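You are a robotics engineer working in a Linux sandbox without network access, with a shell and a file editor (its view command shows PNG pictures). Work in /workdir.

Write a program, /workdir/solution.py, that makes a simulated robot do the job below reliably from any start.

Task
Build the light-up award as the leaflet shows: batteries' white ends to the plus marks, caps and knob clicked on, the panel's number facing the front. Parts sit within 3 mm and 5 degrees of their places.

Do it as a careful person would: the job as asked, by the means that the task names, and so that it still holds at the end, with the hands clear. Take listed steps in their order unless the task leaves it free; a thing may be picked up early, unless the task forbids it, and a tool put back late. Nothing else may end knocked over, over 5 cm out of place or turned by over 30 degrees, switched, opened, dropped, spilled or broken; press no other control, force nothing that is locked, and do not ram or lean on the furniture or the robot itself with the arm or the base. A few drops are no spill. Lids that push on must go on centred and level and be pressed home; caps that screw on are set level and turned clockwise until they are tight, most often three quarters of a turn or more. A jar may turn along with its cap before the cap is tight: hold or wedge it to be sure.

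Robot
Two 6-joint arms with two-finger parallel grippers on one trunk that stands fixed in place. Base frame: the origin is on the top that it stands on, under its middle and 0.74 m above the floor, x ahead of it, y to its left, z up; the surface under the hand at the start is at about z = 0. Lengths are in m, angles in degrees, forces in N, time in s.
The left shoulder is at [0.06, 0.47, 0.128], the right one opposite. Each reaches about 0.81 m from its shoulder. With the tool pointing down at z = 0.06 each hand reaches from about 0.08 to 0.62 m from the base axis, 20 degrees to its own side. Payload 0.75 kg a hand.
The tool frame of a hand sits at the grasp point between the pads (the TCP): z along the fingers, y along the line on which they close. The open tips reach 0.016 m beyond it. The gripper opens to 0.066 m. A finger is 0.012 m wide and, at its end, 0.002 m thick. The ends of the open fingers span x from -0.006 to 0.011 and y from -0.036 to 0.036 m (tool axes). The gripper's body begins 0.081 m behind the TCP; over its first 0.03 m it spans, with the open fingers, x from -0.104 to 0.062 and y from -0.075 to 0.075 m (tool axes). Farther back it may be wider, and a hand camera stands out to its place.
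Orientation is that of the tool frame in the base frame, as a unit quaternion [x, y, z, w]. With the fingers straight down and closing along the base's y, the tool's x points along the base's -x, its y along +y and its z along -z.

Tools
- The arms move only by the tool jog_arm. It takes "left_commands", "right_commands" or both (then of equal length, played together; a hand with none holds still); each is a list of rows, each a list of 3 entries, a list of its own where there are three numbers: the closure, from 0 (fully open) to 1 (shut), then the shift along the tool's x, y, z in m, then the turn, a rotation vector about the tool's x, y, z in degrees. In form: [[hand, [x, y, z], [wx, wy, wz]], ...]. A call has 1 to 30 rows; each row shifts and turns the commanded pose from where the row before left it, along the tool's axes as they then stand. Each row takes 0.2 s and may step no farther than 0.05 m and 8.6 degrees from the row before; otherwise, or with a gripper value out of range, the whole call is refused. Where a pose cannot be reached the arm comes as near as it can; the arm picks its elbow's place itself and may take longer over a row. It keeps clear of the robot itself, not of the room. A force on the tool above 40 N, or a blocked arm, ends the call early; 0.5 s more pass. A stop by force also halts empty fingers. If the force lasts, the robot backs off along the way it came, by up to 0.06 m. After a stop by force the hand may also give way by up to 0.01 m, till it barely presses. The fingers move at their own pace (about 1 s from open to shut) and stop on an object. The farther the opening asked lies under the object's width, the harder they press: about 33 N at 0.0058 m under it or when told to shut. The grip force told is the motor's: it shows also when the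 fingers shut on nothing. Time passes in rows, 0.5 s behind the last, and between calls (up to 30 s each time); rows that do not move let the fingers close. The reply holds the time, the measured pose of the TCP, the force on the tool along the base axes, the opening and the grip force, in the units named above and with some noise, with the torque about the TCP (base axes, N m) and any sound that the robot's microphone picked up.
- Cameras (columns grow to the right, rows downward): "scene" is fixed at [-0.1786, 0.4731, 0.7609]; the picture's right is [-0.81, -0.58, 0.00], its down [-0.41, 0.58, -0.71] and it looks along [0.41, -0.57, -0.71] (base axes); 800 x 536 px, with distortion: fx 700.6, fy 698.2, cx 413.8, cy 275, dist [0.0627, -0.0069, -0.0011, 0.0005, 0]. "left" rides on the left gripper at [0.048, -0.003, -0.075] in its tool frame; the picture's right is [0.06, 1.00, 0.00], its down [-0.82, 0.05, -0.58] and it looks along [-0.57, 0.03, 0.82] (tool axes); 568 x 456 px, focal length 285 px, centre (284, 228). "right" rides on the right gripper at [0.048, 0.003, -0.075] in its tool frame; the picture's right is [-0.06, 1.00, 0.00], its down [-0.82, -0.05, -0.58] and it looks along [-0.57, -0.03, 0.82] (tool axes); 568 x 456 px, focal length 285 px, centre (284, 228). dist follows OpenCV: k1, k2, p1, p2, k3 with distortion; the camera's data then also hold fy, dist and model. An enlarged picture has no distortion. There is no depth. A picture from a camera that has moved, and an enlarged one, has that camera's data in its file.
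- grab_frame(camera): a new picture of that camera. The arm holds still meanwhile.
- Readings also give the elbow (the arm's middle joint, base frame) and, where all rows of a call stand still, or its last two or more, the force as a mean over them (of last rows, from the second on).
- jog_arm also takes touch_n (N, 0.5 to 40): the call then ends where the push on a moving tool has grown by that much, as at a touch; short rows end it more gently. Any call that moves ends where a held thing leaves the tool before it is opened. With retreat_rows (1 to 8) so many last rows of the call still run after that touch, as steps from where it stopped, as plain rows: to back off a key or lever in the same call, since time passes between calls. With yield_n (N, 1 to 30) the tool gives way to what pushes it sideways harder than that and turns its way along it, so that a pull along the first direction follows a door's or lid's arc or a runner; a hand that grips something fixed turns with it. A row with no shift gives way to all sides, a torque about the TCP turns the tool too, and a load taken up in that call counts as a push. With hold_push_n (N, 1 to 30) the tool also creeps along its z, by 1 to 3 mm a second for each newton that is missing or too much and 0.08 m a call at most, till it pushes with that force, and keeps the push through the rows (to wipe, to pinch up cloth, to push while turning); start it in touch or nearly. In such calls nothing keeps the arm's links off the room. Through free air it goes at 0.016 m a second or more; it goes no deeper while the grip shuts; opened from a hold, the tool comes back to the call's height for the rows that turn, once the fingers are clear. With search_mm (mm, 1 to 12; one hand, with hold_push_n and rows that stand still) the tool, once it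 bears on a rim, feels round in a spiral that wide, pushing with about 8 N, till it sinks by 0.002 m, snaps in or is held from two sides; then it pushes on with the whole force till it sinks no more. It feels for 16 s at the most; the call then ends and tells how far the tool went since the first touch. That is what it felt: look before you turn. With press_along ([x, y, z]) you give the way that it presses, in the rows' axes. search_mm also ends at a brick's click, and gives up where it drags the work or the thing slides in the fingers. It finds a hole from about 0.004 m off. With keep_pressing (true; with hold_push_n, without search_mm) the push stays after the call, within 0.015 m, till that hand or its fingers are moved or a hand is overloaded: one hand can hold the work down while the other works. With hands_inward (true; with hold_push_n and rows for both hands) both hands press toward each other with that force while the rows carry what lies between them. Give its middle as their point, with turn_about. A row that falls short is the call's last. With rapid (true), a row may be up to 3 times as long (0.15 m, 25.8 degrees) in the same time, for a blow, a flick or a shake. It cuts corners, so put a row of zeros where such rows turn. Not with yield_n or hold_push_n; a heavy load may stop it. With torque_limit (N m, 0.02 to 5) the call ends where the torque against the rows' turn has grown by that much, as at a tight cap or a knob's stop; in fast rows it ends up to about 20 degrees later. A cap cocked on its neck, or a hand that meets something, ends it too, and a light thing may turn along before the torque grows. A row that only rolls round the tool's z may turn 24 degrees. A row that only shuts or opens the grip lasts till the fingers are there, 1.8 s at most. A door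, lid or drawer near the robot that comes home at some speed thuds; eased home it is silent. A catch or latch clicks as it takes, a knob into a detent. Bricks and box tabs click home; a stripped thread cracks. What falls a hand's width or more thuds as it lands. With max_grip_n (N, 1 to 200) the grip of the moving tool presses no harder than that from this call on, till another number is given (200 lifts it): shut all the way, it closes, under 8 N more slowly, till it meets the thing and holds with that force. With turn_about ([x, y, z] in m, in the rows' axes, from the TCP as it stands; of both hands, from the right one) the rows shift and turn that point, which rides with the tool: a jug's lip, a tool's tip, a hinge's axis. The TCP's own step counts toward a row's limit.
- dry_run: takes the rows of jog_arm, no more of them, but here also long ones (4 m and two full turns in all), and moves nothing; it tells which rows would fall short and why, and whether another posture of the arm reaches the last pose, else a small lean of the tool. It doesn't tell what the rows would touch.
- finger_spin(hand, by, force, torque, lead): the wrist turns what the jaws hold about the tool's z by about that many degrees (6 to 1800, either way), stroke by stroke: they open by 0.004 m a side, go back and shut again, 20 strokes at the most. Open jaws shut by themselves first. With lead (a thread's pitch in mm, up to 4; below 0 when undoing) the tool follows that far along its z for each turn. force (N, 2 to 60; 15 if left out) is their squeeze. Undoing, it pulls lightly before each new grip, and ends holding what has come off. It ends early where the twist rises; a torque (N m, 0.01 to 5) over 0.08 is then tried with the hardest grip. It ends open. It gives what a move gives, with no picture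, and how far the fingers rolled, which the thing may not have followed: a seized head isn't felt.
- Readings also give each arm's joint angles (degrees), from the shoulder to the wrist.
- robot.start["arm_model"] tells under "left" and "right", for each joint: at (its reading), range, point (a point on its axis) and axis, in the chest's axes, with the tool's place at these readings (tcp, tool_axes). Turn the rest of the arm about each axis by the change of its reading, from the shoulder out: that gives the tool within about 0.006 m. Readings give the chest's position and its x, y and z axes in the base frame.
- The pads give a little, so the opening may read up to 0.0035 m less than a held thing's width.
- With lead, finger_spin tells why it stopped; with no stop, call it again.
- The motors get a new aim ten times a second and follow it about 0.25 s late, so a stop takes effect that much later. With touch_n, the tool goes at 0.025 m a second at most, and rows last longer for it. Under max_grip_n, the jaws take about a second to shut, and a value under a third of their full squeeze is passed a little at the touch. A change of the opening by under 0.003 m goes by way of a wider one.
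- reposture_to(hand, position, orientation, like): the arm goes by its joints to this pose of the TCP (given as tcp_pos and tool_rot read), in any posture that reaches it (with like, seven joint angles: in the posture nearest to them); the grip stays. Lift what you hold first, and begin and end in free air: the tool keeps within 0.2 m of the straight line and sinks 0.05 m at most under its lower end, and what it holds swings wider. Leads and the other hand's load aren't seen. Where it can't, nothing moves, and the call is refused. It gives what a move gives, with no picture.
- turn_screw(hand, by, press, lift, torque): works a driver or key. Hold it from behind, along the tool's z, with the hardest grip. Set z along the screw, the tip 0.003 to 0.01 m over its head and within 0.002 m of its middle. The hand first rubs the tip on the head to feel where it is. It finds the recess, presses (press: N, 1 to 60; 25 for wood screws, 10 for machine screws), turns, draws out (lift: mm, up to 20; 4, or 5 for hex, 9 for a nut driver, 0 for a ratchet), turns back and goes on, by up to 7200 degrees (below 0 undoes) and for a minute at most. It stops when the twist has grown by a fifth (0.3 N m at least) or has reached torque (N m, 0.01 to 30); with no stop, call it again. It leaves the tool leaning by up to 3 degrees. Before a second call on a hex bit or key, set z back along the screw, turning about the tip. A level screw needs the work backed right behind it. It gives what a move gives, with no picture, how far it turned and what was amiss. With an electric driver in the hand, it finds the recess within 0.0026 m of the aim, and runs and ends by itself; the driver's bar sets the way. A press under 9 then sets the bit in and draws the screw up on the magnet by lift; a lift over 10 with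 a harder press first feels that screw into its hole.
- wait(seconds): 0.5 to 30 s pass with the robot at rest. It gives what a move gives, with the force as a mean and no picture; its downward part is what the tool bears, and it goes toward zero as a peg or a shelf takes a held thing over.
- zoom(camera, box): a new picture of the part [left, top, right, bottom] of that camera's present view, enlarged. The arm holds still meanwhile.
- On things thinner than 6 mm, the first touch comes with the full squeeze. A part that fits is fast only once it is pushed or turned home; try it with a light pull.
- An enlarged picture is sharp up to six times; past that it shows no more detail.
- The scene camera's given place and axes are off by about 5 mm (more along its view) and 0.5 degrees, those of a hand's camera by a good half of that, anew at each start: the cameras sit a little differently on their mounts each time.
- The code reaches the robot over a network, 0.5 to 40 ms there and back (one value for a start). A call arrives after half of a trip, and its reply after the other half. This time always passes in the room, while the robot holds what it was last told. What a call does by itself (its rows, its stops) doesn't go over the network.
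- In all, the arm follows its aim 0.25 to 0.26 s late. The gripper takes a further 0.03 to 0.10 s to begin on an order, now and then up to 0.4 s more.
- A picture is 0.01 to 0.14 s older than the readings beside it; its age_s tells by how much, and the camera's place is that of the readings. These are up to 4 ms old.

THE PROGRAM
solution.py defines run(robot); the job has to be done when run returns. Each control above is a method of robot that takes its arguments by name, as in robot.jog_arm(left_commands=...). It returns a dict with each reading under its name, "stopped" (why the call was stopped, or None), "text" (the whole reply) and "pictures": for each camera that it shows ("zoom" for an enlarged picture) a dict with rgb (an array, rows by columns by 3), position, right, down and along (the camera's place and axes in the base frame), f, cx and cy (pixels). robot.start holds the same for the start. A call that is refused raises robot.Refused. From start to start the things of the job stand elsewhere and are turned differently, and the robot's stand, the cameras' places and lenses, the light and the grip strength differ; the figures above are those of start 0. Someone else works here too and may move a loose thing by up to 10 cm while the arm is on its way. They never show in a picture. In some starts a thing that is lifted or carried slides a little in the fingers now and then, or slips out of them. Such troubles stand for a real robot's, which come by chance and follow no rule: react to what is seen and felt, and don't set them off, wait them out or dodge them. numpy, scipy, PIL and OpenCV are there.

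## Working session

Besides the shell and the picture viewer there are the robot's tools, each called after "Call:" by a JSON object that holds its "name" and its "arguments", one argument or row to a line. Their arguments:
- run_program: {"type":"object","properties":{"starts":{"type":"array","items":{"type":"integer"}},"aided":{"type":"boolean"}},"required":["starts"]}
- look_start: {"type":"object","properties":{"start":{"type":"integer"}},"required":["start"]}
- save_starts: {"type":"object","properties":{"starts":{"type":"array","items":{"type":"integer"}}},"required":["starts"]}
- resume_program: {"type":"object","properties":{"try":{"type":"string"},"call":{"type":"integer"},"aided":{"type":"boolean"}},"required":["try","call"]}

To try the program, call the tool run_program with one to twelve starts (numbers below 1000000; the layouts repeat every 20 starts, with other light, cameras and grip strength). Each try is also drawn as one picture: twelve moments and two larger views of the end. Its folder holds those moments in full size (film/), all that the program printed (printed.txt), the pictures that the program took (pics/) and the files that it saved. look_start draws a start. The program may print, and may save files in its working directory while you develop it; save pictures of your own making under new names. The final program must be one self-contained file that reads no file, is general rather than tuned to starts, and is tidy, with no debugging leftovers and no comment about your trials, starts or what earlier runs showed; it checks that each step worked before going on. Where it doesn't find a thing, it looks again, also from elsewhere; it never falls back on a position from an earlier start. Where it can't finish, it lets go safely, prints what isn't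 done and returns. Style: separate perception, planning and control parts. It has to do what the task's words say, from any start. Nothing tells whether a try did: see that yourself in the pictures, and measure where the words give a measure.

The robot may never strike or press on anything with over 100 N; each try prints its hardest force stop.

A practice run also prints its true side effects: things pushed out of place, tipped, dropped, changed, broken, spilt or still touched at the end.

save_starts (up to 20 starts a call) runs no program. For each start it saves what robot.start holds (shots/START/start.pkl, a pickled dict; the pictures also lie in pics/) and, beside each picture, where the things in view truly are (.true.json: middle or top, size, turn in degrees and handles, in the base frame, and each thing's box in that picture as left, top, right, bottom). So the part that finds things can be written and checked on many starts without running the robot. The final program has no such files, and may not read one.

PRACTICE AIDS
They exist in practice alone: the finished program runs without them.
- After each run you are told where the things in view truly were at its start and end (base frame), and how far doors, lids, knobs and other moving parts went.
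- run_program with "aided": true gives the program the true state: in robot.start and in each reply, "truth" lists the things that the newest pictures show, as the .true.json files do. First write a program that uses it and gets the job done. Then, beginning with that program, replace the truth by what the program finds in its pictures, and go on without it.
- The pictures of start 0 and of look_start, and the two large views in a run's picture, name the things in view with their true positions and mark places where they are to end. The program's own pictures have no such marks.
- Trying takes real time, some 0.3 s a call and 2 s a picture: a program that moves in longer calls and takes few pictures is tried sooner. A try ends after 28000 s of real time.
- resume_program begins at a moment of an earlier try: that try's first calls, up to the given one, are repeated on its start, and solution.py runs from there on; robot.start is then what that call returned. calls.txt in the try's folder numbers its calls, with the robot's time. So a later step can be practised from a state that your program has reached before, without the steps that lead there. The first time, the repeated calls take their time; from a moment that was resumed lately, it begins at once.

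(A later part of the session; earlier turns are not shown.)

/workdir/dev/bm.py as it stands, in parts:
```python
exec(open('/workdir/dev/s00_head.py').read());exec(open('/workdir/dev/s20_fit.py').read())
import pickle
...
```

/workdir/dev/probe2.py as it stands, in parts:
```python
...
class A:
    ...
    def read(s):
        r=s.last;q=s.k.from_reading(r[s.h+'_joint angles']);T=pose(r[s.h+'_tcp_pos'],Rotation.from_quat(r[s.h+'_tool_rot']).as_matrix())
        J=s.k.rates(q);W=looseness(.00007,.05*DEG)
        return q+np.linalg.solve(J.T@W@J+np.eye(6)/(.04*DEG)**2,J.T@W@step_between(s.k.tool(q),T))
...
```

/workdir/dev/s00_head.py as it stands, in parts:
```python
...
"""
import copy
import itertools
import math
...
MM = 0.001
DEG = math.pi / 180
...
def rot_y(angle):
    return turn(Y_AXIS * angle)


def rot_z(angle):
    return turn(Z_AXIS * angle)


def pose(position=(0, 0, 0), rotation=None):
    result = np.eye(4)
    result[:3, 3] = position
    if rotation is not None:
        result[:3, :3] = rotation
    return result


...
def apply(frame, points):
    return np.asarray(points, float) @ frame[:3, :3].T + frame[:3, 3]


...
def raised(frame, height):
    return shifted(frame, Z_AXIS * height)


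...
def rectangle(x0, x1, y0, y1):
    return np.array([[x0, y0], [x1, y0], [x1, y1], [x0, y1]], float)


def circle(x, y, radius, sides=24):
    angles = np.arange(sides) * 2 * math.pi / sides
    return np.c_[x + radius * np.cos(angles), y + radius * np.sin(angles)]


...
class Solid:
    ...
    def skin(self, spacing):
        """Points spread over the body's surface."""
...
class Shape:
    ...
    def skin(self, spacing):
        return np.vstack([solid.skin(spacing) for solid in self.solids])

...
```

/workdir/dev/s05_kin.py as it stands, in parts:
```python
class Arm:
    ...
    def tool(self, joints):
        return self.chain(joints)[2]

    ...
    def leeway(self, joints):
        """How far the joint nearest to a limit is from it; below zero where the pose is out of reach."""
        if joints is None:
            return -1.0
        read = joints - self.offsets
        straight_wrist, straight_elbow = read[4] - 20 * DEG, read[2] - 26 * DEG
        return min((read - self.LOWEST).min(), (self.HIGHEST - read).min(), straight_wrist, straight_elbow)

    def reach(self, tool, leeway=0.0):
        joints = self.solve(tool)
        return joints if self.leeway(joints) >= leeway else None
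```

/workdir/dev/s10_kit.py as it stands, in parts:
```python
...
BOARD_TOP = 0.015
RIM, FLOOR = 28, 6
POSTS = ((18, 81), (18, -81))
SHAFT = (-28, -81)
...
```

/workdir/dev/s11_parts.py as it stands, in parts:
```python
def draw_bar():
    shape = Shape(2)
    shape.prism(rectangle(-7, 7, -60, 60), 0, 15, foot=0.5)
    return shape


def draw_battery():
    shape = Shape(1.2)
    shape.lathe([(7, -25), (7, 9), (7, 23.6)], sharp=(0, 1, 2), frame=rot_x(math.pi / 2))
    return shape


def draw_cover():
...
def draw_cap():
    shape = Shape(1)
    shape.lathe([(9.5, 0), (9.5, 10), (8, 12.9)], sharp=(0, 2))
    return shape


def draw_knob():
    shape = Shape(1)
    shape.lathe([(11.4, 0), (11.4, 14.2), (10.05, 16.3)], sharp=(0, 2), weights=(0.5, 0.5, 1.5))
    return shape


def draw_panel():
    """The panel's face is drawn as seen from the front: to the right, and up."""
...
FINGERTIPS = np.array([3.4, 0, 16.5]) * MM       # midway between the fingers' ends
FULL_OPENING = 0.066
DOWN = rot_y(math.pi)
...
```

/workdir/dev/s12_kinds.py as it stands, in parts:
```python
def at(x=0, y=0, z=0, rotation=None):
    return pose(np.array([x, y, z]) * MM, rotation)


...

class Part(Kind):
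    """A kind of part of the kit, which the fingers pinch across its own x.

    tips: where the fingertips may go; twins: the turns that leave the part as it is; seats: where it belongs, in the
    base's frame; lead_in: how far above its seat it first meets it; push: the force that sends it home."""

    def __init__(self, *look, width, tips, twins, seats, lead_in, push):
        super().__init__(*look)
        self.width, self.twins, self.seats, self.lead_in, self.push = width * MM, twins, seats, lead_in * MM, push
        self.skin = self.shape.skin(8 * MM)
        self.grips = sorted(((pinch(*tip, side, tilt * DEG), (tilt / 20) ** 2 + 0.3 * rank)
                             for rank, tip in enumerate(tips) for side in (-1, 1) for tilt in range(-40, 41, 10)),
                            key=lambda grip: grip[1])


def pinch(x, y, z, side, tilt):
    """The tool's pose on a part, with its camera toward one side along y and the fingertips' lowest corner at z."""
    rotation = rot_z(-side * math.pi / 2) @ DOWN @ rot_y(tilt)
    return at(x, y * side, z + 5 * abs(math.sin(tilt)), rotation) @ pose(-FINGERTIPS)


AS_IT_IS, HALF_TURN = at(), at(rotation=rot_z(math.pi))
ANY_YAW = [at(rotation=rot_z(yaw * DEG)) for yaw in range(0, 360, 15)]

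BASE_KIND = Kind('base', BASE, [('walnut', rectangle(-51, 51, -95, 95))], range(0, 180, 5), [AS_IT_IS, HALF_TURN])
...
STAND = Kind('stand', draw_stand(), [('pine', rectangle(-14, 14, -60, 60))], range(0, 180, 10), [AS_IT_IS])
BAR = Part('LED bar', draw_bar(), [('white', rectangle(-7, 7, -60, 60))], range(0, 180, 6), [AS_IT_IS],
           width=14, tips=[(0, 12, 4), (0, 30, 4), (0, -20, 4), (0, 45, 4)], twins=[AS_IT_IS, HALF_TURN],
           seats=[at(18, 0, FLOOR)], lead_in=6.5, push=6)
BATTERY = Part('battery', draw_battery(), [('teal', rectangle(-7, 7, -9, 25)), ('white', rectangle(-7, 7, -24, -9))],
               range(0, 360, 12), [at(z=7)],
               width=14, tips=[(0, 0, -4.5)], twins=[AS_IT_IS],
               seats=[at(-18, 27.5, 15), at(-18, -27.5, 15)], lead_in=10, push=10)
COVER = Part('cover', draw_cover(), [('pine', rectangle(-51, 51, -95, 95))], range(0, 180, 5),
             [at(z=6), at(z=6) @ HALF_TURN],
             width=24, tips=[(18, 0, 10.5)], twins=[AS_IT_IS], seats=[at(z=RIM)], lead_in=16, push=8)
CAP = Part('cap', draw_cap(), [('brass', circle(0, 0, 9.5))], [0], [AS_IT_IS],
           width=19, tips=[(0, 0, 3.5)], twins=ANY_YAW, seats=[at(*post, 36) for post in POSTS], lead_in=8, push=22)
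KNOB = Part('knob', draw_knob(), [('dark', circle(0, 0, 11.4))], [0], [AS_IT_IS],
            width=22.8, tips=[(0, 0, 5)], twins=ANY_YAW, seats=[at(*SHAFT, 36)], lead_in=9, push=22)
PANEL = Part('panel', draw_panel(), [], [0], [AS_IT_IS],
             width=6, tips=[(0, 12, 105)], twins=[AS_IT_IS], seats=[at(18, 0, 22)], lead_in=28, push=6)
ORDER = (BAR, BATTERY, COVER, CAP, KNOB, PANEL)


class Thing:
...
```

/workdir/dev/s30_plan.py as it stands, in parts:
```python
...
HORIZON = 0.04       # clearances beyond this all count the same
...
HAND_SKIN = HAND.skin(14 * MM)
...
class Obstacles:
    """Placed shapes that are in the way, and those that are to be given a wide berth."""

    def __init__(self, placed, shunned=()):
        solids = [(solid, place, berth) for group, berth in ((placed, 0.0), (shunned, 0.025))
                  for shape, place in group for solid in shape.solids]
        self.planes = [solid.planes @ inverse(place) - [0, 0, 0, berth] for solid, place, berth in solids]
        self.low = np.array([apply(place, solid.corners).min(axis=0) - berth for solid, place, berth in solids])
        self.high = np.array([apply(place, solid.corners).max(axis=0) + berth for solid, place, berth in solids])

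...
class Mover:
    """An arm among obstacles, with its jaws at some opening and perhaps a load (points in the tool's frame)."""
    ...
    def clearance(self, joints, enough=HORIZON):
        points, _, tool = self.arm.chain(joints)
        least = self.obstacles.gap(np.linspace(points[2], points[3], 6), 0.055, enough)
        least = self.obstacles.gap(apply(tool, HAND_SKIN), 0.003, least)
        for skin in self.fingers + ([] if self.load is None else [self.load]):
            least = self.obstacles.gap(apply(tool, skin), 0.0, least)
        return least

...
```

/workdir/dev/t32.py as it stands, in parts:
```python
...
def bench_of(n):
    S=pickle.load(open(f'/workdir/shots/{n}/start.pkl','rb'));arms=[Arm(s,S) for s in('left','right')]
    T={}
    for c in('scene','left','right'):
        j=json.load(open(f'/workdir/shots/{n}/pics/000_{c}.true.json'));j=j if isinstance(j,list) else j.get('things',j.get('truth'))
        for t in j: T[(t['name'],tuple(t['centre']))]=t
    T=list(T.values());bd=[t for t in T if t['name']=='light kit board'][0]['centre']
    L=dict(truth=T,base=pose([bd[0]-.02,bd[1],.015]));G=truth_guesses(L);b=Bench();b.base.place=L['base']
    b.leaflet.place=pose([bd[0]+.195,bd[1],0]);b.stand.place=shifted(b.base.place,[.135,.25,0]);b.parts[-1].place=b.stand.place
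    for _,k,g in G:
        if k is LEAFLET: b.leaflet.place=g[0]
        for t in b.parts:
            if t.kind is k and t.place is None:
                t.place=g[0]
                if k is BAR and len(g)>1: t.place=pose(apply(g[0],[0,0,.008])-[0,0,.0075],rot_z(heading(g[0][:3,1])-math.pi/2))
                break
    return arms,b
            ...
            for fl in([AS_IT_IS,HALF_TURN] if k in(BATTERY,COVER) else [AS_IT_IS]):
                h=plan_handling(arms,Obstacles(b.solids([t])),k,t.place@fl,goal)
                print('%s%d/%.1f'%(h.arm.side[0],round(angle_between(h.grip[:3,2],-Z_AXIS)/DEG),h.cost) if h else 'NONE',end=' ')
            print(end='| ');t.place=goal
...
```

```bash
cd /workdir/dev && python - <<'E'
s=open('s12_kinds.py').read()
i=s.index('class Part(Kind)');j=s.index("AS_IT_IS, HALF_TURN =")
s=s[:i]+'''class Part(Kind):
    """A kind of part of the kit.

    twins: the turns that leave the part as it is; seats: where it belongs, in the base's frame; lead_in: how far above
    its seat it first meets it; push: the force that sends it home."""

    def __init__(self, *look, grips, twins, seats, lead_in, push):
        super().__init__(*look)
        self.grips = sorted(grips, key=lambda grip: grip.cost)
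        self.twins, self.seats, self.lead_in, self.push = twins, seats, lead_in * MM, push
        self.skin = self.shape.skin(8 * MM)


Grip = collections.namedtuple('Grip', 'tool width cost')      # the tool's pose is given in the part's frame


def pinches(width, depth, along=0, centre=(0, 0), yaw=90, cost=0.0):
    """Grips from above with the fingertips at a depth and some way toward the camera, leaning by various tilts."""
    return [Grip(at(*centre, depth + 5 * abs(math.sin(tilt * DEG)), rot_z((yaw + side) * DEG) @ DOWN)
                 @ at(along, rotation=rot_y(tilt * DEG)) @ pose(-FINGERTIPS), width * MM, cost + (tilt / 20) ** 2)
            for side in (0, 180) for tilt in (0, -10, 10, -20, 20, -28, 28, -35, 35, -42, 42)]


'''+s[j:]
i=s.index("BAR = Part(");j=s.index("ORDER =")
s=s[:i]+'''BAR = Part('LED bar', draw_bar(), [('white', rectangle(-7, 7, -60, 60))], range(0, 180, 6), [AS_IT_IS],
           grips=pinches(14, 4, 12) + pinches(14, 4, 32, cost=0.5) + pinches(14, 4, -25, cost=2)
           + pinches(14, 4, 48, cost=2),
           twins=[AS_IT_IS, HALF_TURN], seats=[at(18, 0, FLOOR)], lead_in=6.5, push=6)
BATTERY = Part('battery', draw_battery(), [('teal', rectangle(-7, 7, -9, 25)), ('white', rectangle(-7, 7, -24, -9))],
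               range(0, 360, 12), [at(z=7)],
               grips=pinches(14, -4.5) + pinches(50, -4.5, yaw=0, cost=1) + pinches(14, -4.5, 15, cost=1)
               + pinches(14, -4.5, -15, cost=1),
               twins=[AS_IT_IS], seats=[at(-18, 27.5, 15), at(-18, -27.5, 15)], lead_in=10, push=10)
COVER = Part('cover', draw_cover(), [('pine', rectangle(-51, 51, -95, 95))], range(0, 180, 5),
             [at(z=6), at(z=6) @ HALF_TURN],
             grips=pinches(24, 10.5, centre=(18, 0)), twins=[AS_IT_IS], seats=[at(z=RIM)], lead_in=16, push=8)
CAP = Part('cap', draw_cap(), [('brass', circle(0, 0, 9.5))], [0], [AS_IT_IS],
           grips=pinches(19, 3.5), twins=ANY_YAW, seats=[at(*post, 36) for post in POSTS], lead_in=8, push=22)
KNOB = Part('knob', draw_knob(), [('dark', circle(0, 0, 11.4))], [0], [AS_IT_IS],
            grips=pinches(22.8, 5), twins=ANY_YAW, seats=[at(*SHAFT, 36)], lead_in=9, push=22)
PANEL = Part('panel', draw_panel(), [], [0], [AS_IT_IS],
             grips=pinches(6, 100, 12), twins=[AS_IT_IS], seats=[at(18, 0, 22)], lead_in=28, push=6)
'''+s[j:]
s=s.replace("ANY_YAW = [at(rotation=rot_z(yaw * DEG)) for yaw in range(0, 360, 15)]","ANY_YAW = [at(rotation=rot_z(yaw * DEG)) for yaw in range(0, 360, 15)]")
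open('s12_kinds.py','w').write(s)
s=open('s00_head.py').read().replace("import copy\n","import collections\nimport copy\n");open('s00_head.py','w').write(s)
s=open('s30_plan.py').read()
s=s.replace('''    def __init__(self, placed, shunned=()):
        solids = [(solid, place, berth) for group, berth in ((placed, 0.0), (shunned, 0.025))
                  for shape, place in group for solid in shape.solids]
''','''    def __init__(self, placed, shunned=(), above=-math.inf):
        solids = [(solid, place, berth) for group, berth in ((placed, 0.0), (shunned, 0.025))
                  for shape, place in group for solid in shape.solids
                  if apply(place, solid.corners)[:, 2].max() > above]
''').replace("apply(tool, HAND_SKIN), 0.003, least","apply(tool, HAND_SKIN), 0.005, least")
open('s30_plan.py','w').write(s)
E
cat > s32_grasp.py <<'E'


# ======================================================================================================================
# Planning: which hand takes a part, and how
# ======================================================================================================================

HOVER = 0.04            # the height above a grasp or a seat from which the hand looks at it
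APPROACH_GAP = 0.014    # how much wider than a part the fingers stand as they come down on it
RELEASE_GAP = 0.008
DETOUR_COST = 2.0

Handling = collections.namedtuple('Handling', 'arm grip start goal cost')      # start and goal are poses of the part


def strain(mover, tool):
    """How awkward it is to come down to a tool pose; infinite where it cannot be done."""
    postures = [mover.arm.reach(raised(tool, height), 2 * DEG) for height in (0, 4 * MM, HOVER / 2, HOVER + 0.01)]
    if any(joints is None for joints in postures) or mover.clearance(postures[0], 1 * MM) < 1 * MM:
        return math.inf
    gap = HORIZON
    for joints in postures[1:]:
        gap = mover.clearance(joints, gap)
    return (3.5 * MM / max(gap, 1e-6)) ** 4 + (6 * DEG / min(mover.arm.leeway(joints) for joints in postures)) ** 2


def easiest(mover, places, grip):
    """The least strain with which a grip can be had at one of some places, and that place."""
    return min(((strain(mover, place @ grip.tool), place) for place in places), key=lambda option: option[0])


def plan_handling(arms, obstacles, grips, starts, goals, bound=20.0):
    """The easiest way to bring a part from one of some poses to one of some others in one go, or None."""
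    best = None
    for grip, arm in itertools.product(grips, arms):
        if grip.cost >= bound:
            break
        taking, start = easiest(Mover(arm, obstacles, min(grip.width + APPROACH_GAP, FULL_OPENING)), starts, grip)
        if grip.cost + taking < bound:
            leaving, goal = easiest(Mover(arm, obstacles, grip.width + RELEASE_GAP), goals, grip)
            if grip.cost + taking + leaving < bound:
                bound = grip.cost + taking + leaving
                best = Handling(arm, grip, start, goal, bound)
    return best


def free_spots(bench, thing, count):
    """Frames on the board, at various yaws, where a thing could lie with room around it; near to the base first."""
    around = Obstacles(bench.solids(but=[thing]), above=BOARD_TOP + 1 * MM)
    grid = sorted(itertools.product((-105, -55, 0, 55, 105), range(-300, 301, 50)), key=lambda spot: math.hypot(*spot))
    centres = [bench.base.place @ at(*spot) for spot in grid]
    roomy = [centre for centre in centres if around.gap(raised(centre, 3 * MM)[None, :3, 3]) > 0.03]
    spots = [centre @ yaw for centre in roomy for yaw in ANY_YAW[::3]]
    return [spot for spot in spots
            if around.gap(apply(spot @ thing.kind.rests[0], thing.kind.skin)) > 0.015][:count]


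def plan_way(arms, bench, thing, seat):
    """The first handling on the easiest way to a seat, and whether it ends there and not at a stop on the board."""
    kind, obstacles = thing.kind, Obstacles(bench.solids(but=[thing]))

    def between(start, goal, bound):
        return plan_handling(arms, obstacles, kind.grips, [start @ twin for twin in kind.twins],
                             [goal @ twin for twin in kind.twins], bound)

    direct = between(thing.place, seat, 20.0)
    best, bound = direct, direct.cost if direct else 20.0
    for spot in free_spots(bench, thing, 80) if kind is not PANEL else ():
        stop = spot @ kind.rests[0]
        onward = between(stop, seat, min(bound - DETOUR_COST - 1, 3.0))
        first = onward and between(thing.place, stop, bound - DETOUR_COST - onward.cost)
        if first:
            best, bound = first, first.cost + onward.cost + DETOUR_COST - 0.2
    return best, best is direct
E
python - <<'E'
s=open('/workdir/dev/t32.py').read()
s=s.replace("bd=[t for t in T if t['name']=='light kit board'][0]['centre']","c=[t for t in T if t['name']=='light base'][0]['centre'];bd=[c[0]+.02,c[1],0];T.append(dict(name='light kit board',centre=bd,yaw=0))")
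s=s.replace("""                h=plan_handling(arms,Obstacles(b.solids([t])),k,t.place@fl,goal)
                print('%s%d/%.1f'%(h.arm.side[0],""","""                t.place=t.place@fl;h,d=plan_way(arms,b,t,goal)
                print('%s%s%d/%.1f'%('' if d else '*%d'%(h.grip.width*1e3),h.arm.side[0],""").replace("h.grip[:3,2]","h.grip.tool[:3,2]")
open('/workdir/dev/t32.py','w').write(s)
E
export OMP_NUM_THREADS=1 OPENBLAS_NUM_THREADS=1; python t32.py 0 > /tmp/a & python t32.py 1 > /tmp/b; wait; cat /tmp/a /tmp/b | sort -n
```

```text
0: r0/0.4 | l28/3.7 l28/3.0 | l0/0.6 l0/0.4 | r0/0.1 r0/0.1 | r10/0.6 | r0/0.2 | r0/0.1 | l0/0.1 | 5s
1: l20/1.9 | r10/0.8 r10/0.8 | r0/0.4 r0/0.4 | r0/0.1 r0/0.1 | r0/0.2 | r0/0.2 | r0/0.1 | l35/3.4 | 1s
2: l0/0.4 | l10/1.1 l10/1.0 | r0/0.4 r0/0.4 | r0/0.1 r0/0.2 | r10/0.6 | r0/0.2 | r0/0.1 | l0/0.1 | 1s
3: l0/0.4 | l0/0.4 r0/0.4 | l0/0.4 l0/0.4 | r0/0.2 r0/0.1 | l0/0.4 | r0/0.2 | r0/0.1 | l0/0.1 | 1s
4: r0/0.4 | l20/3.2 l20/2.8 | l0/0.4 l0/0.4 | r0/0.1 r0/0.1 | r10/0.6 | r0/0.2 | r0/0.1 | l0/0.1 | 2s
6: l20/2.1 | r0/0.4 r0/0.4 | *14l10/0.7 l28/2.6 | r0/0.1 r0/0.1 | r0/0.2 | r0/0.2 | r0/0.1 | l35/3.4 | 1s
8: l0/0.5 | *50l10/1.6 *50l10/1.6 | l0/0.6 l0/0.6 | r10/0.4 r10/0.3 | l20/1.2 | r0/0.2 | r0/0.1 | l10/0.9 | 6s
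10: l20/2.0 | l28/3.1 r28/2.6 | r0/0.4 r0/0.4 | r0/0.1 r0/0.1 | r0/0.2 | r0/0.2 | r0/0.1 | l35/3.4 | 1s
12: l0/0.5 | l0/0.4 l0/0.4 | l0/0.4 l0/0.4 | r20/1.3 r20/1.4 | l10/0.4 | r0/0.3 | r0/0.1 | l0/0.1 | 1s
14: l20/2.0 | r20/1.9 r20/1.9 | r0/0.4 r0/0.4 | r0/0.1 r0/0.1 | r0/0.2 | r0/0.2 | r0/0.1 | l35/3.4 | 1s
16: r0/0.4 | l10/0.8 l10/0.7 | r0/0.4 r0/0.3 | r0/0.1 r0/0.1 | r0/0.2 | r0/0.2 | r0/0.1 | l28/2.2 | 1s
18: r10/1.3 | r35/4.4 *14r35/3.7 | l28/2.6 *14l10/0.7 | r0/0.1 r0/0.1 | r0/0.2 | r0/0.2 | r0/0.1 | l35/3.4 | 5sTraceback (most recent call last):
  File "/workdir/dev/t32.py", line 22, in <module>
    arms,b=bench_of(n);print(n,end=': ');t0=time.time()
           ~~~~~~~~^^^
  File "/workdir/dev/t32.py", line 9, in bench_of
    T=list(T.values());c=[t for t in T if t['name']=='light base'][0]['centre'];bd=[c[0]+.02,c[1],0];T.append(dict(name='light kit board',centre=bd,yaw=0))
                         ~~~~~~~~~~~~~~~~~~~~~~~~~~~~~~~~~~~~~~~~~^^^
IndexError: list index out of range
```

```bash
cd /workdir/dev && python - <<'E'
s=open('/workdir/dev/t32.py').read()
s=s.replace("c=[t for t in T if t['name']=='light base'][0]['centre'];","c=([t['centre'] for t in T if t['name']=='light base']+[np.array(t['centre'])-[.135,.25,0] for t in T if t['name']=='engraved panel']+[np.array(t['centre'])-[.02,0,0] for t in T if t['name']=='light kit board'])[0];")
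s=s.replace("    arms,b=bench_of(n);print(n,end=': ');t0=time.time()","    try: arms,b=bench_of(n)\n    except IndexError: print(n,'skip');continue\n    print(n,end=': ');t0=time.time()")
open('/workdir/dev/t32.py','w').write(s)
E
python t32.py 5
```

```text
5: l0/0.4 | r0/0.4 r0/0.4 | l0/0.7 l0/0.4 | r0/0.2 r0/0.1 | r10/0.6 | r0/0.2 | r0/0.1 | l0/0.1 | 1s
7: l10/0.6 | l0/0.4 l0/0.4 | l10/0.9 l10/0.7 | r0/0.1 r0/0.1 | r10/0.6 | r0/0.2 | r0/0.1 | l0/0.1 | 1s
9: l10/1.1 | l0/0.4 l0/0.4 | l0/0.4 l0/0.4 | r28/4.7 r28/2.2 | l0/0.2 | r10/0.5 | r0/0.3 | l0/0.1 | 1s
11: l20/2.5 | l35/4.1 *50r20/2.3 | l28/2.7 r28/3.3 | r0/0.1 r0/0.1 | r0/0.2 | r0/0.1 | r0/0.1 | l35/3.4 | 6s
13: l0/0.4 | l0/0.4 l0/0.4 | l0/0.4 l0/0.4 | r20/1.2 r20/1.2 | l0/0.2 | r0/0.3 | r0/0.1 | l0/0.1 | 1s
15: l0/0.4 | l0/0.4 l0/0.6 | l0/0.4 l0/0.4 | r0/0.1 r0/0.1 | r10/0.6 | r0/0.2 | r0/0.1 | l0/0.1 | 1s
17: l20/1.9 | *14l20/2.4 *14l20/2.4 | l10/0.7 l10/1.2 | r0/0.1 r0/0.1 | r10/0.6 | r0/0.2 | r0/0.1 | l0/0.1 | 10s
19: r0/0.4 | r0/0.4 r0/0.5 | l0/0.4 l0/0.4 | r0/0.1 r0/0.2 | r10/0.6 | r0/0.2 | r0/0.1 | l0/0.1 | 1s
```

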